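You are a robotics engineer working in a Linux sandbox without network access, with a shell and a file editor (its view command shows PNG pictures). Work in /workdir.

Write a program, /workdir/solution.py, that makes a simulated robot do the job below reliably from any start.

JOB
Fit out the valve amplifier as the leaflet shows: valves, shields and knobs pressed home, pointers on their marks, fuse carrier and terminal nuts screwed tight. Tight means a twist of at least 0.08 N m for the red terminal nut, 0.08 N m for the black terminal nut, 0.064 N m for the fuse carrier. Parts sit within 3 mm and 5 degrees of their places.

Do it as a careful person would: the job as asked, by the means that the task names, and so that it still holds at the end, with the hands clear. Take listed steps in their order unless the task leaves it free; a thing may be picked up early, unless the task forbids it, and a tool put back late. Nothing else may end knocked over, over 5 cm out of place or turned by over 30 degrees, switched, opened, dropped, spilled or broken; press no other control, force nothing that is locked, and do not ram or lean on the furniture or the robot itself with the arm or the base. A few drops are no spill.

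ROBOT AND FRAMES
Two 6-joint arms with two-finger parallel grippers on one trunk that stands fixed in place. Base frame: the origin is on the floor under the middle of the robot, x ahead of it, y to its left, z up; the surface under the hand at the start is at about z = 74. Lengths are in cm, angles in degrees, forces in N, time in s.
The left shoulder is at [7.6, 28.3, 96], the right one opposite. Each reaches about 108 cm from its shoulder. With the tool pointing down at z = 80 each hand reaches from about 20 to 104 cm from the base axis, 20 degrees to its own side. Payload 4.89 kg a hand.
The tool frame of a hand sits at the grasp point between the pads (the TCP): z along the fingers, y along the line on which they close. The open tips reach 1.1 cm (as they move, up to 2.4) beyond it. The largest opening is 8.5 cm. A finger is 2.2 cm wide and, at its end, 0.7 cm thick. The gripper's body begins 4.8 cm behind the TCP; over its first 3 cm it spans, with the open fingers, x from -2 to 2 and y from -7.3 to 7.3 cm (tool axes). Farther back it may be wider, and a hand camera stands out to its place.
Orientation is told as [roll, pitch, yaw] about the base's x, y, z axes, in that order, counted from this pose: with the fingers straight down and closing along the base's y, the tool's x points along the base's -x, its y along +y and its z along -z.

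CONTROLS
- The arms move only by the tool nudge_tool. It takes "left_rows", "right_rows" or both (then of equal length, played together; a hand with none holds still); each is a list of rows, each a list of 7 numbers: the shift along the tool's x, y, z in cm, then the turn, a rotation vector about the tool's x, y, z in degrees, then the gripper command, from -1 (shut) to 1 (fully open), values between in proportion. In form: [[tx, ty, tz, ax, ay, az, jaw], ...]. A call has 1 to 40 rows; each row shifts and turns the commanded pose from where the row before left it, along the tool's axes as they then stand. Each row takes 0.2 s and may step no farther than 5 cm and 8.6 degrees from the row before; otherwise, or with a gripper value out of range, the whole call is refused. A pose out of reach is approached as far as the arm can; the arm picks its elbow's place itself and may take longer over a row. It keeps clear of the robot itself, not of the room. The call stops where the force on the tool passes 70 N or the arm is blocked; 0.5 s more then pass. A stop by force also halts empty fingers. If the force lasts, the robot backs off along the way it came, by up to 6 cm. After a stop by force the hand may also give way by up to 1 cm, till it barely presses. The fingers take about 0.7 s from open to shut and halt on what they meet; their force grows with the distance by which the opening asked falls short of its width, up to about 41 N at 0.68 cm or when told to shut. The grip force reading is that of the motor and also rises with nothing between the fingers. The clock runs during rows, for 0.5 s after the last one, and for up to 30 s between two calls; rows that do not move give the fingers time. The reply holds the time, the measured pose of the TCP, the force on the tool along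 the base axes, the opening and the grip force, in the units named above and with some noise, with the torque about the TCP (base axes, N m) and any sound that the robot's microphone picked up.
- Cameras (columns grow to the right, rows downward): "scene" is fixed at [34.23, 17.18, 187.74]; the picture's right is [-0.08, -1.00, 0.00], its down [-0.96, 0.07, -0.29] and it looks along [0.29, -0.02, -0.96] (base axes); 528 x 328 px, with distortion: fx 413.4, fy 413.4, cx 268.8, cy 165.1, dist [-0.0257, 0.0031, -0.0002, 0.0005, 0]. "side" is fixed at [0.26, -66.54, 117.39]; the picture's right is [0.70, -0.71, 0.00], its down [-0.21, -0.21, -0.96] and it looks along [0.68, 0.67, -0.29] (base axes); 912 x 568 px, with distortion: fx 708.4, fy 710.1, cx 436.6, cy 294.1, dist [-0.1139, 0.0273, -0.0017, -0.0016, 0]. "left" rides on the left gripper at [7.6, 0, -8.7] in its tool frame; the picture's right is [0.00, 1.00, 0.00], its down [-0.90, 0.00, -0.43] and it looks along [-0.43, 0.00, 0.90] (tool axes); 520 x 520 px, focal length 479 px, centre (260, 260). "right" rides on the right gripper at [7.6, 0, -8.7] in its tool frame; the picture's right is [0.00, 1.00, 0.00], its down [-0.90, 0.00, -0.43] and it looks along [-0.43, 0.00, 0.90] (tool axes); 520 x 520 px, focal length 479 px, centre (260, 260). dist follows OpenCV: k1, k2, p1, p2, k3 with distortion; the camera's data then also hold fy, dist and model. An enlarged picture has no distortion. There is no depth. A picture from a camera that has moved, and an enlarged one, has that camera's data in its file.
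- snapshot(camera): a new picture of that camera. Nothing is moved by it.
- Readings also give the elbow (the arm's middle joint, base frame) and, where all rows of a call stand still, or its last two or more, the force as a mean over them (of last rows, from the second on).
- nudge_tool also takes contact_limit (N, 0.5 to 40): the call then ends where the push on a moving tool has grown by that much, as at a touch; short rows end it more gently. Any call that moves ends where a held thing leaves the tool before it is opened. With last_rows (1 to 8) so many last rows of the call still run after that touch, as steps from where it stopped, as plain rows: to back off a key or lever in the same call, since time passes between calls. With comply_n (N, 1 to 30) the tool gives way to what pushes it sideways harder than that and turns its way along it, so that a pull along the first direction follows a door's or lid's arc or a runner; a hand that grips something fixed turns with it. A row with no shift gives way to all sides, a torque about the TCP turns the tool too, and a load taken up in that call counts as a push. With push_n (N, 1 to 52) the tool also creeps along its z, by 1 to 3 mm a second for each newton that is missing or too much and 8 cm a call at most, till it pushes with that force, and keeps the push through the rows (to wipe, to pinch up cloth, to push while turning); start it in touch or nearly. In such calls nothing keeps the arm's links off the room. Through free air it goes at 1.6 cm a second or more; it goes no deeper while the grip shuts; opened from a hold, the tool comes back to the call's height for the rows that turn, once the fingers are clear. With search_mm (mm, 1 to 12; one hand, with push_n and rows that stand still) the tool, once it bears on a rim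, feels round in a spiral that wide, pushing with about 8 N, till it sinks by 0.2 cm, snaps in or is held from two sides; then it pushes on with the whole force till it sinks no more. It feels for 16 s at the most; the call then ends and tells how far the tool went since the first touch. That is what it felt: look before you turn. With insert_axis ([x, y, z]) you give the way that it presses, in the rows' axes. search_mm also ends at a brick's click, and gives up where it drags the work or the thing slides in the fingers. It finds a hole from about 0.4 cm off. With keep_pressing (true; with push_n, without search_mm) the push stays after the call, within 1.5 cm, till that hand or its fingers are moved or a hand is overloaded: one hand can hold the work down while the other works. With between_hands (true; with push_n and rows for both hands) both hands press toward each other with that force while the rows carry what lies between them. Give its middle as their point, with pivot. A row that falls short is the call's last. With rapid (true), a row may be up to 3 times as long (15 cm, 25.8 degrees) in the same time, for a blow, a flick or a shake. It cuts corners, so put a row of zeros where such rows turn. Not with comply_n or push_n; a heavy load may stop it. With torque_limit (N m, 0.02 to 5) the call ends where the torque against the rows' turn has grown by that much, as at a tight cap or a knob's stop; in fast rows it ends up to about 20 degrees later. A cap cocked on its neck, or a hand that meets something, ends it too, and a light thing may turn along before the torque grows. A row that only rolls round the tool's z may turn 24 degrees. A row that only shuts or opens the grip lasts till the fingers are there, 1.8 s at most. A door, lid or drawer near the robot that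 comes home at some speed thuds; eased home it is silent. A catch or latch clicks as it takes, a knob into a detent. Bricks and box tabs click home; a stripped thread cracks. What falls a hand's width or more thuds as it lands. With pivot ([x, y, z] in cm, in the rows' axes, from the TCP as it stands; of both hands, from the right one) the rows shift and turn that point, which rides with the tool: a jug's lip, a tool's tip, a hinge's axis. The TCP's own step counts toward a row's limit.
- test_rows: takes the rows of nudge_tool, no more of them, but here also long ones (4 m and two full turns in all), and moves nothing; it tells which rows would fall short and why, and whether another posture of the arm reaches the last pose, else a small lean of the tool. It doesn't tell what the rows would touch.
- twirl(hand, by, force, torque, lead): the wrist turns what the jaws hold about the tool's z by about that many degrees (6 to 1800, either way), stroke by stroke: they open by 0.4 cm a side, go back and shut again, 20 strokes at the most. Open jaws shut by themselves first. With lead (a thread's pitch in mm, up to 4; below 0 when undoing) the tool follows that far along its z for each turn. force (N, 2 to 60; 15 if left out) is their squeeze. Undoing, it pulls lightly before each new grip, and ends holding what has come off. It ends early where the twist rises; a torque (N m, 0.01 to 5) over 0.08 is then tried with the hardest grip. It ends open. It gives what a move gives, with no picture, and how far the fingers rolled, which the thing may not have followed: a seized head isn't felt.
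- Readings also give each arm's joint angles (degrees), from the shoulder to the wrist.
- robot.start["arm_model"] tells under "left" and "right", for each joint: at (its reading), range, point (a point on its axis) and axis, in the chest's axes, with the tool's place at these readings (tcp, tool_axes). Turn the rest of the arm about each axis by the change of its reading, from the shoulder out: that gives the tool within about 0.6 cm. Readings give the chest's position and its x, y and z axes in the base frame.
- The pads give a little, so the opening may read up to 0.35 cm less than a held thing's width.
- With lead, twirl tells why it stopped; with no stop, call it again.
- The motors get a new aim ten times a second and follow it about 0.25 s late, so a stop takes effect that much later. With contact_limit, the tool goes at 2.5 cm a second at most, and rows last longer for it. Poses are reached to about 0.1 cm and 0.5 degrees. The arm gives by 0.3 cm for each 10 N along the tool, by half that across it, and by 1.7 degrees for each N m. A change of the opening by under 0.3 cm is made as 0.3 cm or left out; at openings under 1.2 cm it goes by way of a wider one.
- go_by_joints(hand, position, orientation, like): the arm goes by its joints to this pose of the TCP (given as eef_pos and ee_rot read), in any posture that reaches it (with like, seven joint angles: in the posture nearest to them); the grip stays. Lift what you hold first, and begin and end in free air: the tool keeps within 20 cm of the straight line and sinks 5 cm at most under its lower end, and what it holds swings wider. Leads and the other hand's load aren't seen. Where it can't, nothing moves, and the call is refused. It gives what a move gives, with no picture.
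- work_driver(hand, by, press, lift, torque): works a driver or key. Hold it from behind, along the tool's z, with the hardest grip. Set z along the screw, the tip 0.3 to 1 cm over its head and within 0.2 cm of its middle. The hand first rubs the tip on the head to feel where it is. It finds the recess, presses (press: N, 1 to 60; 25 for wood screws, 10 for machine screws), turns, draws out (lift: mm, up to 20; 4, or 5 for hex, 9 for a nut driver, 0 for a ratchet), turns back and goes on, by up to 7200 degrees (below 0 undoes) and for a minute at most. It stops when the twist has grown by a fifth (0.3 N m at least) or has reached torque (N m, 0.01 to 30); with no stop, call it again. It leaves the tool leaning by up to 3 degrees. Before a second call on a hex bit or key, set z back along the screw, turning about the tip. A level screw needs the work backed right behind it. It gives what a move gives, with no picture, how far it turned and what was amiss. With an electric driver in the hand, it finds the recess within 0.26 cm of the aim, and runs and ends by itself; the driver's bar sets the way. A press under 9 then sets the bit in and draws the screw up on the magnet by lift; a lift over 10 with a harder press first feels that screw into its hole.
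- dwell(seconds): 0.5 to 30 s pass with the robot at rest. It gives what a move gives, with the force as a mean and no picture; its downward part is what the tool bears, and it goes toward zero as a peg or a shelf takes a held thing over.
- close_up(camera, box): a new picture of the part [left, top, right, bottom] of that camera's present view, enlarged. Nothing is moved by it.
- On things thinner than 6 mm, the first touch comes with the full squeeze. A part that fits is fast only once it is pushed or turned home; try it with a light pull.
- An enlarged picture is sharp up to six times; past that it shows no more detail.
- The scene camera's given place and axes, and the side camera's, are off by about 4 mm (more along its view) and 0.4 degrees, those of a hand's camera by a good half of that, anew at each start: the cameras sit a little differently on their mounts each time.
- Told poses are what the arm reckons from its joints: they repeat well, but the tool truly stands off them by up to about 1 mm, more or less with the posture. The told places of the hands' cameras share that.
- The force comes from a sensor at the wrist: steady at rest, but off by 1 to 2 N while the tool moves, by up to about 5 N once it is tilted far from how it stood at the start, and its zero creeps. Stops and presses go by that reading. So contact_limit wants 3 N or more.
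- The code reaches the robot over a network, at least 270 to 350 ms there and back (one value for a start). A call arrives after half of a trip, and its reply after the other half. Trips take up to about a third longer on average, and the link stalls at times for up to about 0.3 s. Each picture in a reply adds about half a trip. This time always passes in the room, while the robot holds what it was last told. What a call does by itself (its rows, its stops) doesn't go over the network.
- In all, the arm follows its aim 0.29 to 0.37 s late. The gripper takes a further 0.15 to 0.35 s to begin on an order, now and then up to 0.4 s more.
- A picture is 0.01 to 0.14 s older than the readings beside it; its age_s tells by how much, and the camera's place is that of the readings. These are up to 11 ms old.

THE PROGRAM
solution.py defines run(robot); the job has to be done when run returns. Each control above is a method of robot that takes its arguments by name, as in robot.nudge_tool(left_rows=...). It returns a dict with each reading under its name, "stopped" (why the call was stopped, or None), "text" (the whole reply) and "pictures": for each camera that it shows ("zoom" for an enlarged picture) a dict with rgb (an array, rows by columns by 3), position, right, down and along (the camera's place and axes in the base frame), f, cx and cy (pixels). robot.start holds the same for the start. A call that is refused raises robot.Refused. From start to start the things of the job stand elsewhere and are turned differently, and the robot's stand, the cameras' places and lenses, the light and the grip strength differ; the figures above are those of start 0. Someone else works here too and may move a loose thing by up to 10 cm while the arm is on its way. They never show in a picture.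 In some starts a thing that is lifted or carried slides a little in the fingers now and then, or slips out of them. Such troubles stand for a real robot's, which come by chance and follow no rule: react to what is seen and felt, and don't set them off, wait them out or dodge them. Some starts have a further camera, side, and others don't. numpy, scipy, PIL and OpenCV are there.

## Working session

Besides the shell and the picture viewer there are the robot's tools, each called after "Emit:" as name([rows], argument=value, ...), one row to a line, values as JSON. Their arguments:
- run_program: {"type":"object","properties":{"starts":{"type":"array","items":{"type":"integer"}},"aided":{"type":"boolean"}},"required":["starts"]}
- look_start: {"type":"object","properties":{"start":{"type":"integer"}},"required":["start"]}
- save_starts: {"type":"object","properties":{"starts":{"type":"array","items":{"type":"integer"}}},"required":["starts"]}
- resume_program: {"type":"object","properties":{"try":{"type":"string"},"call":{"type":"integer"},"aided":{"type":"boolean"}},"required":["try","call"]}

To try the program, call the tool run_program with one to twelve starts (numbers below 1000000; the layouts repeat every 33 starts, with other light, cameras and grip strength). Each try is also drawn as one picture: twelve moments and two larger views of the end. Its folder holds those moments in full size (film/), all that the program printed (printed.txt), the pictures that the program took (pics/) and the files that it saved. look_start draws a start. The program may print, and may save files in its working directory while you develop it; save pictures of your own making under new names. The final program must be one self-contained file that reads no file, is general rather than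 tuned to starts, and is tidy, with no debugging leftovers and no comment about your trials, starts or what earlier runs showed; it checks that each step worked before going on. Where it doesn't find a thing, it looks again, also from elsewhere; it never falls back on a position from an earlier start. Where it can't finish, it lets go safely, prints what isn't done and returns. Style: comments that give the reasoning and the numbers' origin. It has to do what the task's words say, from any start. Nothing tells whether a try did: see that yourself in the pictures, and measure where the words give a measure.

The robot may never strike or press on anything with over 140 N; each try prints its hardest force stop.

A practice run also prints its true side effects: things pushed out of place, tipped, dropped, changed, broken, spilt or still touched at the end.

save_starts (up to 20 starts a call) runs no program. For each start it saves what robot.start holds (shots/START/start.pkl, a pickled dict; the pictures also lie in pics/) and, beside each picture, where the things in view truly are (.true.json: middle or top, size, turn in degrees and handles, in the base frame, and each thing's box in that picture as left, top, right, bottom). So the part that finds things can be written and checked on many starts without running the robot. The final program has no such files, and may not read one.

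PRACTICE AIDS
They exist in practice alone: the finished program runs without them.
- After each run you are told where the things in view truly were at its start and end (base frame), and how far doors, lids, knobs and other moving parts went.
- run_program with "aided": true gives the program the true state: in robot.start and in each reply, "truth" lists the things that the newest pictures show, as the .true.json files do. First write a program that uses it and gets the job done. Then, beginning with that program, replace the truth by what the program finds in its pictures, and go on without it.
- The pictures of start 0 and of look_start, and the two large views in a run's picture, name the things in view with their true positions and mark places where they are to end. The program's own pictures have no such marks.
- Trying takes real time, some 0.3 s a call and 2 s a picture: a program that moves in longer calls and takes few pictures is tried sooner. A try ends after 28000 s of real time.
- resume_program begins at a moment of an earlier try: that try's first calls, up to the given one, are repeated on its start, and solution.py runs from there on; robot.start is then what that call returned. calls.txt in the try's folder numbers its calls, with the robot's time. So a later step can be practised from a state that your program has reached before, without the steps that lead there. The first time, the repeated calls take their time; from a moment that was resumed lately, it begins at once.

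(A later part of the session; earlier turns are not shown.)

```bash
cd /workdir; cat src/70_arms.py src/75_plans.py
```

```text
# ----------------------------------------------------------------------------
# Moving the arms
# ----------------------------------------------------------------------------

# Per row: a little under the 5 cm and 8.6 degrees that nudge_tool allows.
FREE_STEP, CARRY_STEP, NEAR_STEP, TURN_STEP = 4.7, 3.5, 2.0, 8.2
MAX_ROWS = 40
# Room kept on the way. The arm cuts corners and lags, by up to a centimetre.
TRAVEL_ROOM = 1.6
# The growth of the force that counts as a touch; the sensor is off by 2 N on the move.
TOUCH = 4.5

# Where an idle hand waits: off the table's front corner, out of the other one's way.
PARKED = {hand: Pose(np.array([33, SIDE[hand] * 58, TABLE_HEIGHT + 30]), tool_axes(0, 0, 0)) for hand in HANDS}

# Directions from which a camera may look at a place: up to 66 degrees off the vertical.
LOOKOUTS = np.array([UP] + [
    np.cos(np.radians(lean)) * UP + np.sin(np.radians(lean)) * heading(a)
    for lean in (11, 22, 33, 44, 55, 66) for a in middles(min(lean // 2 + 1, 20)) * 360])


def line(start, end):
    """The straight path between two poses, as a function of 0..1."""
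    about = turn_between(start.R, end.R)
    return lambda t: Pose(start.p + t[:, None] * (end.p - start.p), start.R @ turn(t[:, None] * about))


def joint_path(hand, poses):
    """The path through these poses that is straight in the joints, so that it
    stays within reach and within the joints' ranges."""
    joints = posture(hand, stack(poses)).joints
    way = np.append(0, np.cumsum(length(np.diff(joints, axis=0) * [1, 1, 1, 0.4, 0.4, 0.2]) + 1e-6))
    return lambda t: tool_pose(hand, np.stack([np.interp(t * way[-1], way, q) for q in joints.T], -1))


def paced(path, step):
    """Poses along a path, a row apart, with a gentle start and end."""
    t = np.linspace(0, 1, 301)
    poses = path(t)
    effort = np.maximum(length(np.diff(poses.p, axis=0)) / step,
                        length(turn_between(poses.R[:-1], poses.R[1:])) / TURN_STEP)
    effort = np.append(0, np.cumsum(effort + 1e-9))
    for count in itertools.count(1):
        pace = np.minimum(1, 0.4 * np.minimum(np.arange(count) + 1, count - np.arange(count)))
        if pace.sum() >= effort[-1]:
            return path(np.interp(np.cumsum(pace) * effort[-1] / pace.sum(), effort, t))


def inward(hand, point):
    """The level direction from a point to the arm's shoulder."""
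    return unit((SHOULDER * [1, SIDE[hand], 1] - point) * [1, 1, 0])


def raised(hand, pose, height):
    """The pose lifted to this height, and drawn towards the shoulder as far as it
    must be to stay within reach."""
    p = pose.p + max(height - pose.p[2], 0) * UP + np.arange(0, 30, 0.5)[:, None] * inward(hand, pose.p)
    reached = posture(hand, Pose(p, np.broadcast_to(pose.R, (len(p), 3, 3)))).slack > -1
    return Pose(p[reached.argmax()], pose.R) if reached.any() else pose


class Link:
    """The robot's controls and its newest readings."""

    def __init__(self, robot):
        self.robot, self.reading = robot, robot.start
        self.snaps = 0  # how often a push fit was heard to go home

    def call(self, control, **arguments):
        try:
            reply = getattr(self.robot, control)(**arguments)
        except self.robot.Refused as refusal:
            raise Trouble(f"{control} was refused: {refusal}") from None
        if "left_eef_pos" in reply:
            self.reading = reply
        self.snaps += "snap" in str(reply.get("heard"))
        return reply


class Arm:
    def __init__(self, hand, link, bench):
        self.hand, self.link, self.bench = hand, link, bench
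        self.other = None
        self.asked_opening = FULL_OPENING
        self.held, self.held_width = None, 0.0
        self.mount = IDENTITY  # how the camera sits against its told place

    def read(self, name):
        return np.array(self.link.reading[f"{self.hand}_{name}"], float)

    @property
    def pose(self):
        return Pose(self.read("eef_pos"), tool_axes(*self.read("ee_rot")))

    @property
    def opening(self):
        return float(np.clip(self.read("grip_width"), 0, FULL_OPENING))

    def solids(self):
        return arm_solids(self.hand, self.pose, self.opening)

    def obstacles(self, but=()):
        return self.bench.obstacles(but) + self.bench.cloths + self.other.solids()

    def room(self, poses, obstacles, opening=None, with_load=True):
        """For each pose, the least gap between the obstacles and the arm, the
        hand and what it carries; -1 if it is out of reach."""
        centres, radii = hand_spheres(opening or (self.opening if self.held else self.asked_opening))
        if self.held and with_load:
            load, load_radii = self.held.spheres()
            centres, radii = np.vstack([centres, load]), np.append(radii, load_radii)
        arm_centres, arm_radii = arm_spheres(self.hand, poses)
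        gap = clearance(obstacles, np.concatenate([place(poses, centres), arm_centres], -2),
                        np.append(radii, arm_radii))
        return np.where(posture(self.hand, poses).slack > -5, gap, -1)

    def rows(self, *legs):
        """Rows from the present pose through these stacks of poses."""
        p, R = map(np.concatenate, zip(stack([self.pose]), *legs))
        shifts = (np.diff(p, axis=0)[:, None] @ R[:-1])[:, 0]
        return [self.row(*step) for step in zip(shifts, turn_between(R[:-1], R[1:]))]

    def row(self, shift=(0, 0, 0), about=(0, 0, 0)):
        jaw = np.clip(2 * self.asked_opening / FULL_OPENING - 1, -1, 1)
        return [float(a) for a in (*shift, *about, jaw)]

    def nudge(self, rows, **options):
        for first in range(0, len(rows), MAX_ROWS):
            reply = self.link.call("nudge_tool", **{self.hand + "_rows": rows[first:first + MAX_ROWS]},
                                   **options)
            if reply["stopped"]:
                break
        return reply

    def follow(self, path, step):
        """Runs along a path through free air, and checks that it got there."""
        poses = paced(path, step)
        reply = self.nudge(self.rows(poses) + [self.row()])
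        self.check_grip()
        if reply["stopped"]:
            raise Trouble(f"the {self.hand} arm was stopped on its way: {reply['stopped']}")
        if length(self.pose.p - poses.p[-1]) > 1.5:
            raise Trouble(f"the {self.hand} arm fell short of where it was sent")

    def move(self, goal, step=NEAR_STEP):
        self.follow(line(self.pose, goal), step)

    def feel(self, start, goal, step):
        """Goes to a start close by and from there straight to the goal, unless it
        touches something first; tells whether it did."""
        legs = paced(line(self.pose, start), step), paced(line(start, goal), step)
        reply = self.nudge(self.rows(*legs), contact_limit=TOUCH)
        self.check_grip()
        return bool(reply["stopped"])

    def push(self, force, **search):
        """Pushes straight down with this force, and eases off again."""
        down = -self.pose.R[2]
        self.nudge([self.row()] * 8, push_n=force, insert_axis=down.tolist(), **search)
        self.check_grip()
        # The arm gives 0.3 cm for each 10 N. A search takes that load off by itself.
        if not search:
            self.nudge([self.row(-0.016 * force * down)] * 2)

    def grip(self, opening):
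        self.asked_opening = opening
        return self.nudge([self.row()])

    def take(self, part):
        """Notes a part that the fingers have shut on, and so drawn into their middle plane."""
        by_ends = abs(part.axis[1]) > 0.7
        pose = swung(part.pose, unit(part.axis * (Y if by_ends else X + UP)), part.middle)
        self.held, self.held_width = Part(part.shape, shifted(pose, -part.middle * Y)), self.opening

    def holds(self):
        return self.opening > 0.6 * self.held_width

    def check_grip(self):
        if self.held and not self.holds():
            raise Trouble(f"the {self.held.shape.name} has slipped out of the fingers")

    def twirl(self, degrees, torque):
        """Turns what is between the fingers along its thread. Gives how far the fingers
        rolled before the twist rose to this torque, or None if it never did."""
        reply = self.link.call("twirl", hand=self.hand, by=degrees, force=15, torque=torque,
                               lead=float(np.sign(degrees)) * THREAD_PITCH)
        self.asked_opening = self.opening
        return abs(reply["fingers rolled"]) if "torque" in (reply["stopped"] or "") else None

    def in_the_open(self, pose, obstacles):
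        """The pose, lifted straight up out of a narrow place if it is in one."""
        lifted = stack([raised(self.hand, pose, pose.p[2] + k) for k in range(12)])
        room = self.room(lifted, obstacles)
        room[np.minimum.accumulate(room) < min(room[0], 0.5) - 0.3] = -1
        return pick_out(lifted, np.minimum(room, TRAVEL_ROOM).argmax())

    def route(self, start, goal, obstacles):
        """The lowest free path between two poses, or None. A low path is short,
        and what may slip from the fingers on it does not fall far."""
        ends = self.room(stack([start, goal]), obstacles) - 0.15
        halfway = pick_out(joint_path(self.hand, [start, goal])(np.array([0.5])), 0)
        for height, back in ((0, 0), (8, 0), (13, 0), (18, 0), (23, 0), (18, 15), (29, 0),
                             (29, 15), (36, 0), (36, 25), (45, 10)):
            height += TABLE_HEIGHT
            stops = [start, raised(self.hand, start, height), raised(self.hand, goal, height), goal]
            if back:
                stops.insert(2, raised(self.hand, shifted(halfway, -back * X), height))
            path = joint_path(self.hand, stops)
            poses = path(np.linspace(0, 1, 70))
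            # Near its ends a path can't have more room than they have.
            wanted = np.minimum.reduce([np.full(70, TRAVEL_ROOM)] + [
                room + 0.15 * length(poses.p - end.p) for room, end in zip(ends, (start, goal))])
            if (self.room(poses, obstacles) >= wanted).all():
                return path
        return None

    def try_travel(self, goal):
        """Goes to the goal if there is a free way; tells whether there was. Narrow
        places are left and entered in moves of their own, which cut no corners."""
        obstacles = self.obstacles()
        start, end = (self.in_the_open(pose, obstacles) for pose in (self.pose, goal))
        path = self.route(start, end, obstacles)
        if path is not None:
            if length(start.p - self.pose.p) > 0.5:
                self.move(start)
            self.follow(path, CARRY_STEP if self.held else FREE_STEP)
            if length(end.p - goal.p) > 0.5:
                self.move(goal)
        return path is not None

    def travel(self, goal):
        if not self.try_travel(goal):
            raise Trouble(f"there is no free way for the {self.hand} arm")

    def park(self):
        if length(self.pose.p - PARKED[self.hand].p) > 5:
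            self.travel(PARKED[self.hand])

    def look_at(self, target, distance, cost, facing=None):
        """Goes to the best free pose from which the camera looks at the target. `cost`
        rates the camera's places; 1 is worth as much as a 120 degree move."""
        rolls = np.arange(0, 360, 30)
        eyes = np.repeat(target + distance * LOOKOUTS, len(rolls), 0)
        axes = axes_about(unit(target - eyes), X) @ turn(np.tile(rolls, len(LOOKOUTS))[:, None] * UP)
        poses = compose(Pose(eyes, axes), inverse(CAMERA))
        there = posture(self.hand, poses)
        way = np.abs(there.joints - posture(self.hand, self.pose).joints).max(-1)
        costs = np.repeat(cost(target + distance * LOOKOUTS), len(rolls)) + way / 120
        if facing is not None:
            costs += angle(axes[..., 1] * [1, 1, 0], facing) / 30
        order = [k for k in np.argsort(costs) if there.slack[k] > 2]
        obstacles = self.obstacles()
        for first in range(0, len(order), 30):
            batch = pick_out(poses, order[first:first + 30])
            free = self.room(batch, obstacles, FULL_OPENING) > TRAVEL_ROOM + 0.6
            if free.any() and self.try_travel(pick_out(batch, free.argmax())):
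                return
        raise Trouble(f"the {self.hand} camera can't get near enough to look")

    def picture(self):
        view = View(self.link.call("snapshot", camera=self.hand)["pictures"][self.hand], self.hand, self.mount)
        view.reading = self.pose
        view.blockers = finger_solids(view.tool, self.opening) + self.other.solids()
        return view
# ----------------------------------------------------------------------------
# Choosing how to take a part from one place to another
# ----------------------------------------------------------------------------

# A part is held across its diameter, so its axis lies in the pads' plane. The slant
# is the angle from the tool's z to the part's foot, towards the camera. With a slant
# of 45 degrees a lying part is picked up and stood upright with the hand leaning
# equally far, and the camera sees its foot. Only to get it out of a tight spot may a
# short part be held by its two ends; such a grip has no slant.
Grips = namedtuple("Grips", "held width slant cost")
# `pick` and `put` are the tool's poses at the two ends, each with the pose from
# which the hand comes in. `goal` is where that leaves the part.
Stop = namedtuple("Stop", "tool above")
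Plan = namedtuple("Plan", "cost hand pick put goal opening width")

# How finely grips are tried: the step of the roll about the part's axis, the depths of
# the part's axis behind the fingertips, and the room left between pad and part as the
# hand comes down. In a tight spot a pad may graze the part, which then rolls aside.
Search = namedtuple("Search", "roll_step depths rooms")
ROOMY = Search(15, (0.05, 0.3, 0.6, 1.0, 1.4, 1.9), (0.55, 0.3))
TIGHT = Search(6, (0.05, 0.25, 0.45, 0.7), (0.25, 0.1))
# The hand comes down on a part, and leaves it, from this far off.
APPROACH = 5.0
# Straight ahead and about halfway out, both arms can lean the hand any way.
EASY_PLACE = (50, 0)


@lru_cache
def grips_of(shape, search):
    """The ways to hold a shape. A grip is the better, the longer the line on which
    the pads touch it, even if they are 1.5 mm off their aim."""
    s = np.arange(0.025, shape.length, 0.05)
    radii = np.array([shape.radius_at(a) for a in s])
    # Pins, domes and a nut's collar are no places to hold; a fuse's stem is, at a pinch.
    holdable = radii > (0 if shape is FUSE_CARRIER and search is TIGHT else min(0.85 * shape.radius, 1.4))
    heights = np.arange(shape.length - 0.15, 0, -0.6 if shape.length > 5 else -0.3)
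    found = []
    for slant, height, depth in itertools.product(range(-135, 181, 15), heights, search.depths):
        R = turn((180 + slant) * Y)
        across, inward = np.abs((s - height) * R[0, 2]), depth - (s - height) * R[2, 2]
        # How far inside the pad's outline each point of the axis lies.
        inside = np.minimum.reduce([PAD_HALF_WIDTH - across, inward, PAD_LENGTH - inward])
        radius = radii[inside > -0.1].max()
        touched = (inside > 0.15) & (radii > radius - 0.06) & holdable
        held = Pose((tip_reach(2 * radius) - depth) * UP - height * R[:, 2], R)
        if touched.sum() > 5 and clearance(Part(shape, held).solids(), *hand_spheres(2 * radius + 0.5)) > 0.2:
            # A grip also suffers from being far off the middle, and from being at the pads' very edge.
            cost = (1.2 * max(1 - 0.05 * touched.sum() / min(2.6, 0.75 * shape.length), 0)
                    + 0.2 * max(abs(s[touched].mean() - shape.length / 2) - 1.5, 0)
                    + 1.5 * max(min(0.8, 0.6 * radius) - inside[touched].max(), 0))
            found.append((held, round(2 * radius, 2), slant, cost))
    if search is TIGHT and shape in (RED_NUT, BLACK_NUT, FUSE_CARRIER, KNOB, SHIELD):
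        for x, depth in itertools.product((0, -0.6, 0.6), search.depths[-2:]):
            foot = np.array([x, -shape.length / 2, tip_reach(shape.length) - depth])
            found.append((Pose(foot, axes_about(Y)), shape.length, np.nan, 1.5 + abs(x) - depth))
    held, *rest = zip(*found)
    return Grips(stack(held), *map(np.array, rest))


@lru_cache
def padded_hand(width, room):
    """The hand's spheres with the fingers open, but reaching as far as when they shut
    on this width. They are enlarged by a margin that grows from nothing at the tips."""
    centres, radii = hand_spheres(width + 2 * room)
    centres = centres + (tip_reach(width) - tip_reach(width + 2 * room)) * UP
    behind_tips = tip_reach(width) - centres[:, 2]
    return centres, radii + min(0.8, 2.7 * room) * np.clip((behind_tips - 2) / 8, 0, 1)


class Planner:
    def __init__(self, bench):
        self.bench = bench
        self.failed = []  # picks that did not work, as poses of the tool

    def obstacles(self, hand, but):
        other = HANDS[1 - HANDS.index(hand)]
        return self.bench.obstacles(but) + arm_solids(other, PARKED[other], FULL_OPENING)

    def rate(self, hand, tools, widths, room, obstacles):
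        """The cost of each of these poses of the tool; infinite where it can't be."""
        slack = posture(hand, tools).slack
        lean = angle(tools.R[..., 2], -UP)
        costs = 0.6 * (lean / 60) ** 2 + np.clip(6 - slack, 0, 6) / 12
        costs[(slack < -1) | (lean > 80)] = np.inf
        for width in np.unique(widths):
            centres, radii = padded_hand(width, room)
            # The fingertips rule out most poses, so they are tried first.
            these, tips = (widths == width) & np.isfinite(costs), centres[:, 2] > tip_reach(width) - 1
            gap = clearance(obstacles, place(pick_out(tools, these), centres[tips]), radii[tips])
            costs[these] += np.where(gap > room / 6, 0, np.inf)
            these &= np.isfinite(costs)
            poses = pick_out(tools, these)
            arm_centres, arm_radii = arm_spheres(hand, poses)
            spheres = np.concatenate([place(poses, centres), arm_centres], -2), np.append(radii, arm_radii + 1)
            gap = clearance(obstacles, *spheres)
            # A cloth gives way, but it is better left alone.
            into_cloth = np.maximum(0.5 - clearance(self.bench.cloths, *spheres), 0)
            costs[these] += np.where((gap > room / 6) & (into_cloth < 2.5),
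                                     2 * np.maximum(0.45 - gap, 0) + 1.2 * into_cloth, np.inf)
        return costs

    def stop(self, hand, tool, part, width, room, obstacles, upright_only=False):
        """The stop at this pose of the tool, or None. The open hand must be able to
        come in past the part, and the part to leave with the hand: straight up if
        that can be, else along the fingers."""
        centres, radii = padded_hand(width, room)
        load, load_radii = part.spheres()
        for way in (UP, -tool.R[:, 2])[:1 if upright_only else 2]:
            wish = shifted(tool, APPROACH * way)
            above = raised(hand, shifted(wish, (tool.p[2] - wish.p[2]) * UP), wish.p[2])
            poses = line(tool, above)(np.linspace(0, 1, 6))
            gaps = clearance(obstacles, load + (poses.p - tool.p)[:, None], load_radii)
            if (length(above.p - wish.p) < 1.6 and gaps.min() > min(gaps[0], 0) - 0.15
                    and clearance(obstacles + part.solids(), place(poses, centres), radii).min() > 0):
                return Stop(tool, above)
        return None

    def transfer(self, part, goals, search=ROOMY, slants=None, keyed=False, but=()):
        """The best plan that brings the part to one of the goals, which are pairs of a
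        pose and a cost, or None. Unless it is keyed, it may roll about its axis."""
        grips = grips_of(part.shape, search)
        chosen = np.isin(grips.slant, slants) | (slants is None)
        held, widths = pick_out(grips.held, chosen), grips.width[chosen]
        hold = inverse(Pose(held.p[:, None], held.R[:, None]))
        rolled = axes_about(part.axis) @ turn(np.arange(0, 360, search.roll_step)[:, None] * UP)
        picks = compose(Pose(part.pose.p, rolled), hold)
        own = np.repeat(grips.cost[chosen, None], len(rolled), 1)
        for tool in self.failed:
            own += 2 * ((length(picks.p - tool.p) < 1.5) & (dot(picks.R[..., 2], tool.R[:, 2]) > 0.98)
                        & (np.abs(dot(picks.R[..., 1], tool.R[:, 1])) > 0.9))
        if keyed:
            # The pointer stands out from a knob's side, so it should not lie under a pad.
            own += 1.5 * (np.abs(dot(picks.R[..., 1], part.pose.R[:, 0])) > 0.75)
        widths = np.broadcast_to(widths[:, None], own.shape)
        best, least = None, np.inf
        for room, hand in itertools.product(search.rooms, HANDS):
            obstacles = self.obstacles(hand, [part, *but])
            taking = own + ROOMY.rooms[0] - room + self.rate(hand, picks, widths, room, obstacles)
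            rows = np.nonzero(taking.min(1) < least)[0]
            for goal, goal_cost in goals if len(rows) else ():
                puts = compose(Pose(goal.p, goal.R @ part.pose.R.T @ rolled), pick_out(hold, rows))
                putting = goal_cost + self.rate(hand, puts, widths[rows], room, obstacles)
                costs = taking[rows][:, :, None] + putting[:, None]
                if keyed:
                    costs[:, ~np.eye(len(rolled), dtype=bool)] = np.inf
                costs = costs.reshape(len(rows), -1)
                for k in np.argsort(costs.min(1))[:12]:
                    if costs[k].min() >= least:
                        break
                    i, j = divmod(costs[k].argmin(), len(rolled))
                    width = widths[rows[k], 0]
                    pick = self.stop(hand, pick_out(picks, (rows[k], i)), part, width, room, obstacles)
                    put = pick and self.stop(hand, pick_out(puts, (k, j)), Part(part.shape, goal),
                                             width, room, obstacles, upright_only=True)
                    if put:
                        least = costs[k].min()
                        best = Plan(least, hand, pick, put, goal, width + 2 * room, width)
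        return best

    def onto_seat(self, part, step, seat):
        """A plan that takes the part straight to its seat, or None. A threaded one
        only has to be set on its thread; it can be taken afresh to turn it."""
        goal = shifted(self.bench.home(step, seat), step.thread * UP)
        knob = part.shape is KNOB
        return self.transfer(part, [(goal, 0)], slants=[0] if knob else range(61), keyed=knob)

    def from_above(self, part, width, height, rolls):
        """The best hand to come down on a standing part, with the fingertips at this
        height on it when they are this far apart, and its stop. It must be free to
        roll on by these angles. Beyond an upright hand's reach it may lean a little."""
        best, least = None, np.inf
        for hand, lean in itertools.product(HANDS, np.arange(0, 12, 1.5)):
            obstacles = self.obstacles(hand, [part, part.seat])
            axes = turn(lean * np.cross(UP, inward(hand, part.top))) @ tool_axes(0, 0, 0)
            axes = axes @ turn(np.arange(0, 360, 15)[:, None] * UP)
            tools = Pose(part.pose.p + height * part.axis - tip_reach(width) * axes[..., 2], axes)
            costs = lean / 3 + self.rate(hand, tools, np.full(len(axes), width), 0.5 * (width > 0) + 0.05, obstacles)
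            costs = np.mean([np.roll(costs, -roll // 15) for roll in rolls], 0)
            costs += np.abs(posture(hand, tools).joints[:, 5] - rolls[-1] / 2) / 400
            if costs.min() < least:
                tool = pick_out(tools, costs.argmin())
                best, least = (hand, Stop(tool, raised(hand, tool, tool.p[2] + APPROACH))), costs.min()
        if best is None:
            raise Trouble(f"no hand can get at the {part.shape.name} from above")
        return best

    def put_down(self, hand, held, width):
        """The best stop at which the part in this hand can be set down on the table."""
        obstacles, rolls = self.obstacles(hand, []), turn(np.arange(0, 360, 10)[:, None] * UP)
        best, least = None, np.inf
        for goal, goal_cost in self.resting_goals(held):
            tools = compose(Pose(goal.p, goal.R @ rolls), inverse(held.pose))
            # Set down from 3 mm up, a part comes to no harm, and the fingers may be just as far past it.
            costs = goal_cost + self.rate(hand, shifted(tools, 0.3 * UP), np.full(len(rolls), width), 0.55, obstacles)
            if costs.min() < least:
                tool = pick_out(tools, costs.argmin())
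                best, least = Stop(tool, shifted(tool, APPROACH * UP)), costs.min()
        if best is None:
            raise Trouble(f"the {held.shape.name} can't be set down as it is held")
        return best

    def free_place(self, part):
        """A level place in front of the board that both hands reach with ease, clear of other things."""
        span = part.shape.length / 2 + 2
        xy = grid(np.arange(TABLE[0][0] + span + 3, BOARD[0][0] - span, 1.5), np.arange(-36, 37, 3))
        points = self.bench.at(*xy.T, 0)
        others = [solid for other in self.bench.parts if other is not part for solid in other.solids()]
        crowding = 3 - clearance(others + self.bench.cloths, points[:, None] + UP, span + 3)
        return points[(crowding + length(points[:, :2] - EASY_PLACE) / 20).argmin()]

    def resting_goals(self, part):
        """Poses in which the part can rest at a free place. A stubby one should stand."""
        shape, spot = part.shape, self.free_place(part)
        goals = [(Pose(spot, np.eye(3)), 0)] if shape.stubby else []
        for axis in heading(middles(8) * 360):
            foot = spot + shape.radius * UP - axis * shape.length / 2
            goals.append((Pose(foot, axes_about(axis)), 5 * shape.stubby))
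        return goals

    def aside(self, part, but=()):
        """A plan that lays the part down where it can be taken in any way, or None."""
        goals = self.resting_goals(part)
        return self.transfer(part, goals, ROOMY, but=but) or self.transfer(part, goals, TIGHT, but=but)

    def next_move(self, part, step, seat):
        """The plan to carry out next, and whether it ends on the seat: a detour by
        way of a free place pays if the straight way needs a very poor grip."""
        straight = self.onto_seat(part, step, seat)
        if straight and straight.cost < 2.6:
            return straight, True
        aside = self.aside(part)
        if straight and aside:
            before, part.pose = part.pose, aside.goal
            onward = self.onto_seat(part, step, seat)
            part.pose = before
            if not onward or aside.cost + onward.cost + 0.8 > straight.cost:
                aside = None
        return (aside, False) if aside else (straight, True)

    def in_the_way(self, part):
        """A loose neighbour that keeps the hand from this part and can be taken away."""
        def nearness(other):
            return clearance(other.solids(), *part.spheres()) + length(other.middle - part.middle) / 10

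        for other in sorted((a for a in self.bench.loose() if a is not part), key=nearness)[:3]:
            if self.aside(part, but=[other]) and self.aside(other):
                return other
        return None
```

```bash
cd /workdir; cat src/80_looking.py src/85_handling.py src/90_job.py
```

```text
# ----------------------------------------------------------------------------
# Looking
# ----------------------------------------------------------------------------

# The left camera's tour; the right one's is its mirror image. Each stop has a target in
# the bench frame, a distance, the camera's lean and the way it leans, and for three views
# of the chassis the way that the picture's foot faces, so that the mount can be told.
TOUR = [((-27, 13, 0), 42, 0, 0, None),
        ((-3, 5, DECK), 27, 25, 180, 0),
        ((-3, 6, DECK), 25, 15, 200, -100),
        ((-3, 8, DECK), 25, 30, 120, 90),
        ((10, 27, 0), 40, 10, 120, None),
        ((13, 41, 0), 42, 12, 150, None),
        ((-3, 44, 0), 42, 0, 0, None),
        ((-25, 38, 0), 42, 0, 0, None),
        ((-9, 24, 0), 40, 20, 180, None)]
# From this near a pixel is under half a millimetre, and the fingertips stay 8 cm off.
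CLOSE, WIDE = 21, 38


def leaning(lean, towards):
    return np.cos(np.radians(lean)) * UP + np.sin(np.radians(lean)) * heading(towards)


class Scout:
    """Takes the pictures that tell where things are, and keeps the bench up to date."""

    def __init__(self, link, bench, arms):
        self.link, self.bench, self.arms = link, bench, arms
        self.casts = {}
        self.last_seen = {}  # for each shape, where a part went missing

    def arm_for(self, point):
        return self.arms["left" if point[1] > 0 else "right"]

    def prepare(self, view):
        view.expect(self.bench.obstacles(but=self.bench.loose()))
        classify(view, self.casts[view.source])
        return view

    def look(self, arm, target, distance, cost, facing=None):
        """Moves a camera to look at the target, and takes a picture."""
        arm.other.park()
        arm.look_at(target, distance, cost, facing)
        # Out here the fingers can open again, which they do as the arm moves on.
        arm.asked_opening = FULL_OPENING
        return arm.picture()

    def tour(self):
        views = []
        for arm in self.arms.values():
            side = SIDE[arm.hand]
            for (x, y, z), distance, lean, towards, facing in TOUR:
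                target, wish = self.bench.at(x, side * y, z), self.bench.frame.R @ leaning(lean, side * towards)
                views.append(self.look(arm, target, distance, lambda eyes: angle(eyes - target, wish) / 12,
                                       None if facing is None else heading(side * facing)))
        return views

    def scene(self):
        return View(self.link.call("snapshot", camera="scene")["pictures"]["scene"], "scene")

    def locate_bench(self):
        """Finds the board from above and then the chassis from close by. If that fails,
        the board is sought afresh, with the arms out of the way and in the hands'
        pictures too. Gives those pictures and the mounts of their cameras."""
        views, overview = [], View(self.link.robot.start["pictures"]["scene"], "scene")
        for _ in range(3):
            self.bench.frame, outline = find_board([overview] + views)
            if outline > 0.35:
                views = self.tour()
                find_sockets(self.bench, views)
                mounts, edges = calibrate(self.bench, views)
                if edges > 0.55:
                    return views, mounts
            for arm in self.arms.values():
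                arm.park()
            overview = self.scene()
        raise Trouble("the chassis does not show clearly in the pictures")

    def survey(self):
        """Finds the chassis, the cameras' mounts, the leaflet, the cloths and the parts."""
        bench = self.bench
        views, mounts = self.locate_bench()
        for view in views:
            view.expect(bench.furniture()[:-2])
        for hand, arm in self.arms.items():
            arm.mount = mounts[hand]
            self.casts[hand] = colour_cast([view for view in views if view.source == hand])
        for view in views:
            classify(view, self.casts[view.source])
        leaflet, outline = find_leaflet(bench, views)
        bench.leaflet = leaflet if outline > 0.3 else None
        views = [self.prepare(view) for view in views]
        bench.cloths = find_cloths(bench, views)
        bench.parts += find_parts(bench, views, KIT)

    def views_of(self, point, distance, axis=UP):
        """Pictures of a place, one after the other, each from a new side. Something that
        lies there along this axis is seen from its two ends first."""
        obstacles = [a for a in self.bench.obstacles() if a.distance(point) > 1]
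        used = []

        def cost(eyes):
            rays = unit(eyes - point)
            costs = np.abs(angle(rays, UP) - 36) / 20 + 4 * hidden(obstacles, point, eyes)
            costs += sum(np.maximum(50 - angle(rays, ray), 0) / 12 for ray in used)
            if len(used) < 2 and abs(axis[2]) < 0.5:
                end = -np.sign(dot(used[0], axis)) * dot(rays, axis) if used else np.abs(dot(rays, axis))
                costs += 4 * np.maximum(0.6 - end, 0)
            return costs

        arm = self.arm_for(point)
        while True:
            view = self.prepare(self.look(arm, point, distance, cost))
            used.append(unit(view.camera.p - point))
            yield view

    def forget(self, part):
        self.bench.parts.remove(part)
        self.last_seen[part.shape] = part.middle

    def examine(self, part):
        """Measures a loose part from close by, with its neighbours. If it is not there
        any more, it is forgotten. Tells whether it is there."""
        views = []
        for view in itertools.islice(self.views_of(part.middle, CLOSE, part.axis), 4):
            views.append(view)
            if len(views) > 1:
                seen, score = measured(self.bench, part, views)
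                if score < LEAST_MERIT or (score > SURE_MERIT and way_up_is_clear(seen, views)):
                    break
        if score < CLOSE_MERIT:
            self.forget(part)
            self.bench.parts += find_parts(self.bench, views, self.bench.missing(), part.middle, 14)
            return False
        part.pose = seen.pose
        for other in self.bench.loose():
            if other is not part and all(view.shows(other.middle) for view in views):
                seen, edges = fitted(other, views, [0.5] * 3 + [0.3] * 3)
                if merit(self.bench, seen, views, edges) > SURE_MERIT:
                    other.pose = seen.pose
        return True

    def search(self, shape):
        """Looks for what is missing till a part of this shape turns up: round where
        one was last seen, and then all over the table."""
        bench, views, last_seen = self.bench, [], self.last_seen.pop(shape, None)
        if last_seen is not None:
            last_seen = np.append(last_seen[:2], TABLE_HEIGHT + 3)
            views += itertools.islice(self.views_of(last_seen, WIDE), 3)
            bench.parts += find_parts(bench, views, bench.missing(), last_seen, 20)
        if shape in bench.missing():
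            views += map(self.prepare, self.tour())
            # With so many views it also shows which of the other parts have been moved.
            bench.parts = [part for part in bench.parts if part.seat]
            bench.parts += find_parts(bench, views, bench.missing())

    def confirm(self, part, view):
        """The loose part as one more view shows it. It rests where it did, so it can
        only have shifted on the level and turned."""
        points, _, seen = part.shape.edges(part.pose.p, part.axis, view.camera.p)
        if (seen & view.shows(points)).sum() < 0.3 * seen.sum():
            return part
        seen, edges = fitted(part, [view], [0.4, 0.4, 0.02, 0.01, 0.01, 0.2])
        if merit(self.bench, seen, [view], edges) < LEAST_MERIT or length(seen.middle - part.middle) > 0.6:
            raise Trouble(f"the {part.shape.name} is no longer where it was")
        return seen

    def put_right(self, view, seat, held=None):
        """The view, with its camera put right by the seats in it, this one counting most."""
        load = [] if held is None else Part(held.shape, compose(view.tool, held.pose)).solids()
        view.expect(self.bench.obstacles(but=SEATS) + load)
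        near = [a for a in SEATS if np.hypot(a.x - seat.x, a.y - seat.y) < 9]
        drift = np.zeros(3)
        for reach in (0.25, 0.15, 0.1):
            outlines = [bench_outlines(self.bench, view, seats) for seats in (near, [seat])]
            found = [find_edges(view, *outline, reach) for outline in outlines if len(outline[0]) > 5]
            if found:
                step = robust_step(-np.vstack([a.normals for a in found]), found, reach / 2, drift, [0.07] * 3)
                view.camera, view.tool = shifted(view.camera, step), shifted(view.tool, step)
                drift += step
        return self.prepare(view)

    def view_of_seat(self, arm, seat):
        return self.put_right(arm.picture(), seat, arm.held)

    def inspect(self, part, step, arm=None):
        """Measures a part that should be on its seat, first from where this arm is. What
        is missing or looks wrong is looked at from other sides too. If the part is not
        there, it is forgotten. Tells whether it is there."""
        seat, part.seat = part.seat, None
        others = (self.put_right(view, seat) for view in self.views_of(part.middle, CLOSE))
        views = [self.view_of_seat(arm, seat) if arm else next(others)]
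        while True:
            seen = seen_on_seat(self.bench, step, seat, views)
            # A part that is not fast yet may well stand high.
            if len(views) == 3 or (seen and not (part.fast and self.bench.stands_high(seen, step))
                                   and abs(self.bench.pointer_error(seen)) <= POINTER_TOLERANCE):
                break
            views.append(next(others))
        if seen:
            part.pose, part.seat = seen.pose, seat
        else:
            self.forget(part)
        return bool(seen)
# ----------------------------------------------------------------------------
# Handling the parts
# ----------------------------------------------------------------------------

# A held part waits this far above its seat while it is measured.
HOVER = 1.3
# Push fits take 45 N at the most, and the pads hold about 30 N along a part.
START_PUSH, GRIP_PUSH, FINGER_PUSH = 7, 30, 49


class Fitter:
    """The moves that touch a part."""

    def __init__(self, link, bench, arms, scout, planner):
        self.link, self.bench, self.arms = link, bench, arms
        self.scout, self.planner = scout, planner

    def pick(self, part, plan):
        """Takes the part and lifts it. Gives the arm."""
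        arm = self.arms[plan.hand]
        arm.other.park()
        arm.asked_opening = plan.opening
        arm.travel(plan.pick.above)
        view = self.scout.prepare(arm.picture())
        seen = self.scout.confirm(part, view)
        change = compose(seen.pose, inverse(part.pose))
        tool, above = (view.aim(compose(change, pose)) for pose in plan.pick)
        part.pose = seen.pose
        amiss = None
        if arm.feel(above, tool, 0.4):
            # Just short of the goal it is only the ground under the fingertips.
            if length(arm.pose.p - tool.p) > 0.35:
                amiss = f"the hand met something on its way to the {part.shape.name}"
            arm.move(shifted(arm.pose, 0.3 * unit(above.p - tool.p)))
        if not amiss:
            arm.grip(0)
            # The opening may read up to 0.35 cm less than the width.
            if not -0.4 < arm.opening - plan.width < 0.25:
                amiss = f"the fingers shut to {arm.opening:.1f} cm on the {part.shape.name}"
                arm.grip(plan.opening)
        if amiss:
            self.planner.failed.append(plan.pick.tool)
            arm.move(above)
            raise Trouble(amiss)
        arm.take(Part(part.shape, compose(inverse(arm.pose), view.aim(part.pose))))
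        self.bench.parts.remove(part)
        arm.move(above)
        return arm

    def leave(self, arm, seat=None):
        """Notes the held part as standing where it is now."""
        part = Part(arm.held.shape, compose(arm.pose, arm.held.pose), seat)
        self.bench.parts.append(part)
        arm.held = None
        return part

    def withdraw(self, arm):
        arm.move(raised(arm.hand, arm.pose, arm.pose.p[2] + APPROACH))

    def put_down(self, arm):
        """Sets the held part down at a free place, feeling for the table."""
        width = arm.opening
        stop = self.planner.put_down(arm.hand, arm.held, round(width, 1))
        arm.travel(stop.above)
        if not arm.feel(stop.above, shifted(stop.tool, 0.6 * UP), 0.4):
            arm.feel(arm.pose, shifted(stop.tool, -0.3 * UP), 0.15)
        self.leave(arm)
        arm.grip(width + 1.2)
        self.withdraw(arm)

    def line_up(self, arm, hover, seat):
        """The pose of the tool that holds the part in this pose over its seat. One
        picture shows both, so that the errors of the camera's place drop out. If that
        pose is far from the present one, the hand goes there and looks again."""
        name = arm.held.shape.name
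        for _ in range(4):
            view = self.scout.view_of_seat(arm, seat)
            arm.held = in_hand(arm.held, view)
            now = compose(view.tool, arm.held.pose)
            goal = hover if arm.held.shape is KNOB else Pose(hover.p, swung(now, UP, now.p).R)
            tool = view.aim(compose(goal, inverse(arm.held.pose)))
            ends = stack([tool, shifted(tool, -HOVER * UP)])
            if arm.room(ends, arm.obstacles(), with_load=False).min() < -0.1:
                raise Trouble(f"the {name} has slid too far in the fingers")
            if length(goal.p - now.p) < 0.45 and length(turn_between(goal.R, now.R)) < 3:
                return tool
            arm.move(tool)
        raise Trouble(f"the {name} does not come to rest over the {seat.name}")

    def insert(self, arm, plan, step, seat):
        """Lowers the held part into its seat. A push fit is pushed home as far as the
        grip can, and a threaded part is set on its thread. Gives the part."""
        depth = DECK + step.rim + HOVER - self.bench.local(plan.goal.p)[2]
        hover, snaps = shifted(plan.goal, depth * UP), self.link.snaps
        arm.travel(raised(arm.hand, plan.put.tool, plan.put.tool.p[2] + depth))
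        for _ in range(3):
            start = self.line_up(arm, hover, seat)
            arm.feel(start, shifted(start, -(depth + 0.3) * UP), 0.2 if depth < 4 else 0.3)
            if not step.thread or start.p[2] - arm.pose.p[2] < depth - 0.3:
                arm.push(START_PUSH if step.thread else GRIP_PUSH, search_mm=4)
            if self.link.snaps > snaps or start.p[2] - arm.pose.p[2] > HOVER + 0.3:
                part = self.leave(arm, seat)
                part.fast = self.link.snaps > snaps and not step.thread
                return part
            arm.move(start)
        raise Trouble(f"the {step.shape.name} does not find its way onto the {seat.name}")

    def come_down(self, part, width, height, rolls=(0,)):
        """Lowers a hand from above till its fingertips are at this height on a part
        that stands on its seat. Gives the arm."""
        hand, stop = self.planner.from_above(part, width, height, rolls)
        arm = self.arms[hand]
        arm.other.park()
        arm.travel(shifted(stop.above, 0.5 * UP))
        arm.grip(width and width + 1.1)
        view = self.scout.view_of_seat(arm, part.seat)
        tool, above = map(view.aim, stop)
        if arm.feel(above, tool, 0.3) and width and arm.pose.p[2] > tool.p[2] + 0.4:
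            raise Trouble(f"the hand met something on its way to the {part.shape.name}")
        return arm

    def press(self, part):
        """Presses a part home with the shut fingertips on its top. No push fit takes more
        than this, so one that stays silent was home before. Gives the arm."""
        arm = self.come_down(part, 0, part.shape.length)
        arm.push(FINGER_PUSH)
        part.fast = True
        self.withdraw(arm)
        return arm

    def screw(self, part, step, arm=None):
        """Screws a part tight, with the hand that still holds it from above if there
        is one. Gives the arm."""
        if arm is None:
            grip = part.shape.sections[-1]
            arm = self.come_down(part, 2 * grip.r0, grip.s0 + 0.2, range(0, 181, 15))
        if part.fast:
            # It went tight before it was home, so it sits askew: back it off first.
            arm.twirl(-720, 2 * step.torque)
        # A call gives about three turns, and the longest thread has six and a half.
        # It is tight once a fresh grip can't turn it any farther.
        rolled = (arm.twirl(1800, step.torque) for _ in range(7))
        part.fast = any(degrees is not None and degrees < 60 for degrees in rolled)
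        self.withdraw(arm)
        return arm

    def turn_to_mark(self, knob):
        """Turns a knob on its shaft till it points at its mark. Gives the arm."""
        error, width = self.bench.pointer_error(knob), 2 * KNOB.radius
        arm = self.come_down(knob, width, 0.5, sorted({0, -15 * round(error / 15)}, key=abs))
        arm.grip(0)
        arm.move(Pose(arm.pose.p, turn(error * UP) @ arm.pose.R))
        arm.grip(width + 1.1)
        self.withdraw(arm)
        return arm
# ----------------------------------------------------------------------------
# The job
# ----------------------------------------------------------------------------

# Moves and mishaps allowed for one seat. Clearing the way, laying the part down to
# take it anew, setting it in and pressing it come to four without any mishap.
ATTEMPTS = 14


class Job:
    def __init__(self, robot):
        self.link, self.bench = Link(robot), Bench()
        self.arms = {hand: Arm(hand, self.link, self.bench) for hand in HANDS}
        self.arms["left"].other, self.arms["right"].other = self.arms["right"], self.arms["left"]
        self.scout, self.planner = Scout(self.link, self.bench, self.arms), Planner(self.bench)
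        self.fitter = Fitter(self.link, self.bench, self.arms, self.scout, self.planner)
        self.to_do = [(step, seat) for step in STEPS for seat in step.seats]

    def next_part(self, step):
        """A loose part for this step, just examined. Of like parts, the left one
        goes to the left seat, so that the arms keep to their sides."""
        onward = step.seats[-1].y - step.seats[0].y
        for _ in range(4):
            if not self.bench.loose(step.shape):
                self.scout.search(step.shape)
            if parts := self.bench.loose(step.shape):
                part = min(parts, key=lambda part: onward * self.bench.local(part.middle)[1])
                if self.scout.examine(part):
                    return part
        raise Trouble(f"the {step.shape.name} is nowhere to be seen")

    def clear_the_way(self, part):
        other = self.planner.in_the_way(part)
        if other is None:
            raise Trouble(f"no hand can get at the {part.shape.name}")
        if self.scout.examine(other) and (plan := self.planner.aside(other)):
            self.fitter.put_down(self.fitter.pick(other, plan))

    def fetch(self, step, seat):
        """Brings a part to the seat, or else does what has to come first."""
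        part = self.next_part(step)
        plan, straight = self.planner.next_move(part, step, seat)
        if plan is None:
            self.clear_the_way(part)
        elif not straight:
            self.fitter.put_down(self.fitter.pick(part, plan))
        else:
            arm = self.fitter.pick(part, plan)
            part = self.fitter.insert(arm, plan, step, seat)
            if step.thread and angle(arm.pose.R[:, 2], -UP) < 2:
                self.fitter.screw(part, step, arm)
            else:
                arm.grip(plan.opening)
                self.fitter.withdraw(arm)
            self.scout.inspect(part, step, arm)

    def make_good(self, part, step):
        """Does what a part on its seat still needs."""
        if abs(self.bench.pointer_error(part)) > POINTER_TOLERANCE:
            arm = self.fitter.turn_to_mark(part)
        elif step.thread:
            arm = self.fitter.screw(part, step)
        else:
            arm = self.fitter.press(part)
        self.scout.inspect(part, step, arm)

    def free_hands(self):
        """Gets the hands out of narrow places and empty, after something went wrong."""
        for arm in self.arms.values():
            if arm.held and not arm.holds():
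                self.scout.last_seen[arm.held.shape] = compose(arm.pose, arm.held.pose).p
                arm.held = None
            if arm.room(stack([arm.pose]), arm.obstacles())[0] < 1:
                self.fitter.withdraw(arm)
            if arm.held:
                self.fitter.put_down(arm)

    def recover(self, step, seat):
        """Frees the hands. A part that was lost over its seat may have fallen into it."""
        self.free_hands()
        home, lost_at = self.bench.home(step, seat), self.scout.last_seen.get(step.shape)
        if lost_at is not None and length((lost_at - home.p)[:2]) < 1.5:
            self.bench.parts.append(Part(step.shape, home, seat))
            del self.scout.last_seen[step.shape]
        if part := self.bench.on_seat(step, seat):
            self.scout.inspect(part, step)

    def fit(self, step, seat):
        """Works at one seat till its part is home, whatever goes wrong on the way."""
        mishap = None
        for _ in range(ATTEMPTS):
            try:
                if mishap:
                    self.recover(step, seat)
                    mishap = None
                if part := self.bench.on_seat(step, seat):
                    self.make_good(part, step)
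                else:
                    self.fetch(step, seat)
            except Trouble as trouble:
                mishap = trouble
                continue
            part = self.bench.on_seat(step, seat)
            flaw = self.bench.flaw(part, step) if part else f"is not on the {seat.name}"
            if flaw is None:
                return
        raise mishap or Trouble(f"the {step.shape.name} {flaw}")

    def work(self):
        self.scout.survey()
        while self.to_do:
            self.fit(*self.to_do[0])
            self.to_do.pop(0)

    def finish(self):
        self.free_hands()
        for arm in self.arms.values():
            arm.park()


def run(robot):
    job = Job(robot)
    for stage in (job.work, job.finish):
        try:
            stage()
        except Trouble as trouble:
            print(f"Stopped: {trouble}.")
    for step, seat in job.to_do:
        print(f"Not done: the {step.shape.name} on the {seat.name}.")
    if not job.to_do:
        print("The amplifier is fitted out.")
```

```bash
cd /workdir; cat dev/log.py dev/opt.py dev/n.py dev/v.py dev/build.py dev/ed.py; ls runs | tail -30
```

```text
# ---- development only: log every call ----
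import pickle as _pickle, time as _time, traceback as _tb
np.set_printoptions(precision=2, suppress=True, linewidth=200)
_LOG = []
_NOTES = open("notes.txt", "w")
_LINK = []
_SHAPES = {s.name: s for s in (POWER_VALVE, RECTIFIER, SMALL_VALVE, SHIELD, KNOB, RED_NUT, BLACK_NUT, FUSE_CARRIER)}
def _note(*a):
    t = _LINK[0].reading.get("t", 0) if _LINK else 0
    print(f"[{len(_LOG)} t{t:.0f}]", *a, file=_NOTES, flush=True)
_call = Link.call
def _logged(self, control, **arguments):
    _LINK[:] = [self]
    t0 = _time.time()
    reply = _call(self, control, **arguments)
    slim = {k: v for k, v in reply.items() if k != "pictures"}
    slim["pictures"] = {c: {k: v for k, v in p.items() if k != "rgb"} for c, p in reply.get("pictures", {}).items()}
    _LOG.append((control, arguments, slim, _time.time() - t0, _time.process_time()))
    h = arguments.get("hand") or next((h for h in HANDS if h + "_rows" in arguments), None)
    known = ("t:", "left_", "right_", "chest")
    extra = [r for r in reply["text"].splitlines() if not r.startswith(known) and "joints allow" not in r]
    if h and (extra or len(arguments) > 1):
        _note("    .", control[:5], h[0], {k: v for k, v in arguments.items() if k in ("push_n", "by")} or "", np.array(reply[h + "_eef_pos"]),
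              "F", np.array(reply[h + "_ft_force"]), "w", reply[h + "_grip_width"], "; ".join(extra)[:260])
    return reply
Link.call = _logged
def _save():
    _pickle.dump(_LOG, open("log.pkl", "wb"))
def _wrap(owner, name, say):
    old = owner[name] if isinstance(owner, dict) else getattr(owner, name)
    def new(*a, **k):
        r = old(*a, **k)
        s = say(r, *a, **k)
        if s: _note(s)
        return r
    if isinstance(owner, dict): owner[name] = new
    else: setattr(owner, name, new)
def _p(part): return f"{part.shape.name} {part.middle} ax{part.axis}"
def _slant(p):
    h = compose(inverse(p.put.tool), p.goal).R[:, 2]
    return "ends" if abs(h[1]) > .7 else round(float(np.degrees(np.arctan2(-h[0], -h[2]))))
def _plan(p): return p and f"{p.hand} slant {_slant(p)} lean {angle(p.pick.tool.R[:, 2], -UP):.0f} cost {p.cost:.1f} w {p.width}/{p.opening:.2f}"
def _inhand(r, held, view):
    d = compose(r.pose, inverse(held.pose))
    e = support(part_edges(Part(r.shape, compose(view.tool, r.pose)), [view], 0.12))
    return f"  in_hand foot {r.pose.p} d {r.pose.p - held.pose.p} turn {Rotation.from_matrix(d.R).as_rotvec(degrees=True).round(1)} edges {e:.2f}"
_G = globals()
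_wrap(_G, "calibrate", lambda r, b, v: f"calibrate {r[1]:.2f} {b.frame.p} yaw {bearing(b.frame.R[:, 0]):.2f}")
_wrap(_G, "find_leaflet", lambda r, b, v: f"leaflet {r[1]:.2f} {b.local(r[0].p)}")
_wrap(_G, "find_parts", lambda r, b, v, w, *a: f"find_parts {len(r)} of {len(w)} " + ("; ".join(map(_p, r)) if len(w) < 5 else ""))
_wrap(_G, "measured", lambda r, b, p, v: f"  measured({len(v)}) {r[1]:.2f} {_p(r[0])} moved {length(r[0].middle - p.middle):.2f} mark {top_mark(r[0], v):.2f}")
_wrap(_G, "in_hand", _inhand)
_wrap(_G, "find_board", lambda r, v: f"board {r[1]:.2f}")
_wrap(_G, "seen_on_seat", lambda r, b, st, seat, v: f"  on_seat({len(v)}) " + ("None" if r is None else f"{r.pose.p - b.home(st, seat).p} tilt {angle(r.axis, UP):.1f} yaw {bearing(r.pose.R[:, 0]):.1f} edges {support(part_edges(r, v, 0.12)):.2f}"))
_wrap(Scout, "confirm", lambda r, s, p, v: "  confirm " + ("unseen" if r is p else f"{r.middle - p.middle} {angle(r.axis, p.axis):.1f} merit {merit(s.bench, r, [v], support(part_edges(r, [v], 0.12))):.2f}"))
_wrap(Planner, "next_move", lambda r, *a: f"  plan {_plan(r[0])} straight {r[1]}")
_wrap(Arm, "take", lambda r, a, p: f"  take w {a.opening:.2f} off {p.middle[1]:.2f} {p.axis[1]:.2f}")
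_init = Trouble.__init__
def _trouble(self, *a):
    _init(self, *a); _note("TROUBLE", *a)
Trouble.__init__ = _trouble
def _state(job):
    b = job.bench; P = lambda a: (a.p, a.R)
    return dict(frame=P(b.frame), leaflet=b.leaflet and P(b.leaflet), cloths=[(h.corner, h.field < 0) for h in b.cloths],
                parts=[(p.shape.name, P(p.pose), p.seat and p.seat.name, p.fast) for p in b.parts], casts=job.scout.casts,
                arms={h: (P(a.mount), a.asked_opening) for h, a in job.arms.items()}, left=len(job.to_do), call=len(_LOG),
                random=RANDOM.bit_generator.state)
def _restore(job, d):
    b = job.bench; seats = {s.name: s for s in SEATS}
    b.frame, b.leaflet = Pose(*d["frame"]), d["leaflet"] and Pose(*d["leaflet"])
    b.cloths = [Heap(b.frame, c, f) for c, f in d["cloths"]]
    b.parts = [Part(_SHAPES[n], Pose(*p), seats.get(s), fast) for n, p, s, fast in d["parts"]]
    job.scout.casts = d["casts"]; job.to_do = job.to_do[len(job.to_do) - d["left"]:]
    for h, (m, o) in d["arms"].items(): job.arms[h].mount, job.arms[h].asked_opening = Pose(*m), o
    RANDOM.bit_generator.state = d["random"]
_STATES = []
_fit = Job.fit
def _fit_logged(self, step, seat):
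    _STATES.append(_state(self)); _pickle.dump(_STATES, open("states.pkl", "wb")); _save()
    _note(f"== {len(_STATES) - 1} {step.shape.name} -> {seat.name}")
    if len(_STATES) > _G.get("_LIMIT", 99): raise Trouble("dev limit")
    try:
        return _fit(self, step, seat)
    except Trouble:
        if not _G.get("_SKIP"): raise
        _note("SKIPPED")
Job.fit = _fit_logged
if "_RESUME" in _G:
    import base64 as _b64, zlib as _z
    _d = _pickle.loads(_z.decompress(_b64.b64decode(_RESUME)))
    def _work(self):
        _restore(self, _d)
        while self.to_do:
            self.fit(*self.to_do[0]); self.to_do.pop(0)
    Job.work = _work
_run = run
def run(robot):
    t0 = _time.time()
    try:
        _run(robot)
    except Exception:
        _note(_tb.format_exc()); print("CRASH", _tb.format_exc()[-300:])
    _note(f"end real {_time.time() - t0:.0f} cpu {_time.process_time():.0f}")
    _save()
_SKIP = True; ATTEMPTS = 8
"""n.py run [from to] [-v]: compact notes"""
import sys,re,glob
a=[x for x in sys.argv[1:] if x!='-v']; v='-v' in sys.argv
lo,hi=(int(a[1]),int(a[2])) if len(a)>2 else (0,10**9)
for l in open(glob.glob(f'/workdir/runs/{a[0]}')[0]+'/notes.txt'):
    m=re.match(r'\[(\d+) ',l)
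    if m and not lo<=int(m[1])<=hi: continue
    l=re.sub(r"(left|right) joints allow a turn about the tool's z of: \[[^\]]*\];? ?",'',l.rstrip())
    l=re.sub(r"stopped in row (\d+) \(\w+ hand\): the force on the tool changed by as much as was asked.*",r'TOUCH r\1',l)
    l=re.sub(r'the \w+ tool went since the first touch','went',l); l=re.sub(' +',' ',l)
    if not v and re.search(r' w [\d.]+ ?$',l) and 'nudge' in l and 'push' not in l: continue
    print(l[:250])
"""v.py run call[,call..] [x,y,z width]: the snapshots at these calls (optionally cropped round a point) -> view/a.png"""
from D import *
run=glob.glob('/workdir/runs/'+sys.argv[1])[0]; calls=list(map(int,sys.argv[2].split(',')))
log=pickle.load(open(run+'/log.pkl','rb')); files=sorted((f for f in glob.glob(run+'/pics/*.png') if '/000_' not in f),key=lambda f:int(os.path.basename(f).split('_')[0]))
idx={}; k=0
for i,(c,a,r,*_) in enumerate(log):
    for name,p in r['pictures'].items(): idx[i+1]=(files[k],name,p); k+=1
ims=[]
for c in calls:
    c=max(i for i in idx if i<=c); f,h,p=idx[c]; p=dict(p); p['rgb']=cv2.imread(f)[...,::-1]; v=View(p,h); v.rgb=p['rgb']
    if len(sys.argv)>3:
        pt=place(v.tool,np.array([[0,0,2.5]]))[0] if sys.argv[3]=='tip' else np.array(list(map(float,sys.argv[3].split(','))))
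        im=draw(v,[],crop=(pt,float(sys.argv[4])))
    else: im=draw(v,[],scale=0.8)
    cv2.putText(im,f'{c} {h}',(4,14),0,0.5,(0,255,255),1); ims.append(im)
n=min(3,len(ims)) if len(ims)!=4 else 2
while len(ims)%n: ims.append(0*ims[0])
cv2.imwrite('/workdir/view/'+os.environ.get('O','a')+'.png',np.vstack([np.hstack(ims[i:i+n]) for i in range(0,len(ims),n)]))
"""Concatenate src/*.py (and optional dev footers) into a file."""
import sys,glob
def source(extra=()):
    parts=[open(f).read().strip('\n') for f in sorted(glob.glob('/workdir/src/*.py'))]+[open(f).read() for f in extra]
    return '\n\n\n'.join(parts)+'\n'
if __name__=='__main__':
    open('/workdir/solution.py','w').write(source(sys.argv[1:]))
    compile(open('/workdir/solution.py').read(),'solution.py','exec')
def sub(f,a,b,cnt=1):
    s=open(f).read(); assert a in s,(f,a); open(f,'w').write(s.replace(a,b,cnt))
def between(f,a,b,new):
    s=open(f).read(); i=s.index(a); j=s.index(b,i) if b else len(s); open(f,'w').write(s[:i]+new+s[j:])
010_start22
010_start23
011_start24
011_start25
011_start26
011_start27
011_start28
011_start29
011_start30
011_start31
011_start32
012_start0
012_start12
012_start2
012_start23
013_start2
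014_start3
014_start9
015_start34
015_start36
015_start37
015_start38
015_start39
015_start42
015_start43
015_start48
015_start49
015_start51
015_start52
015_start64
```

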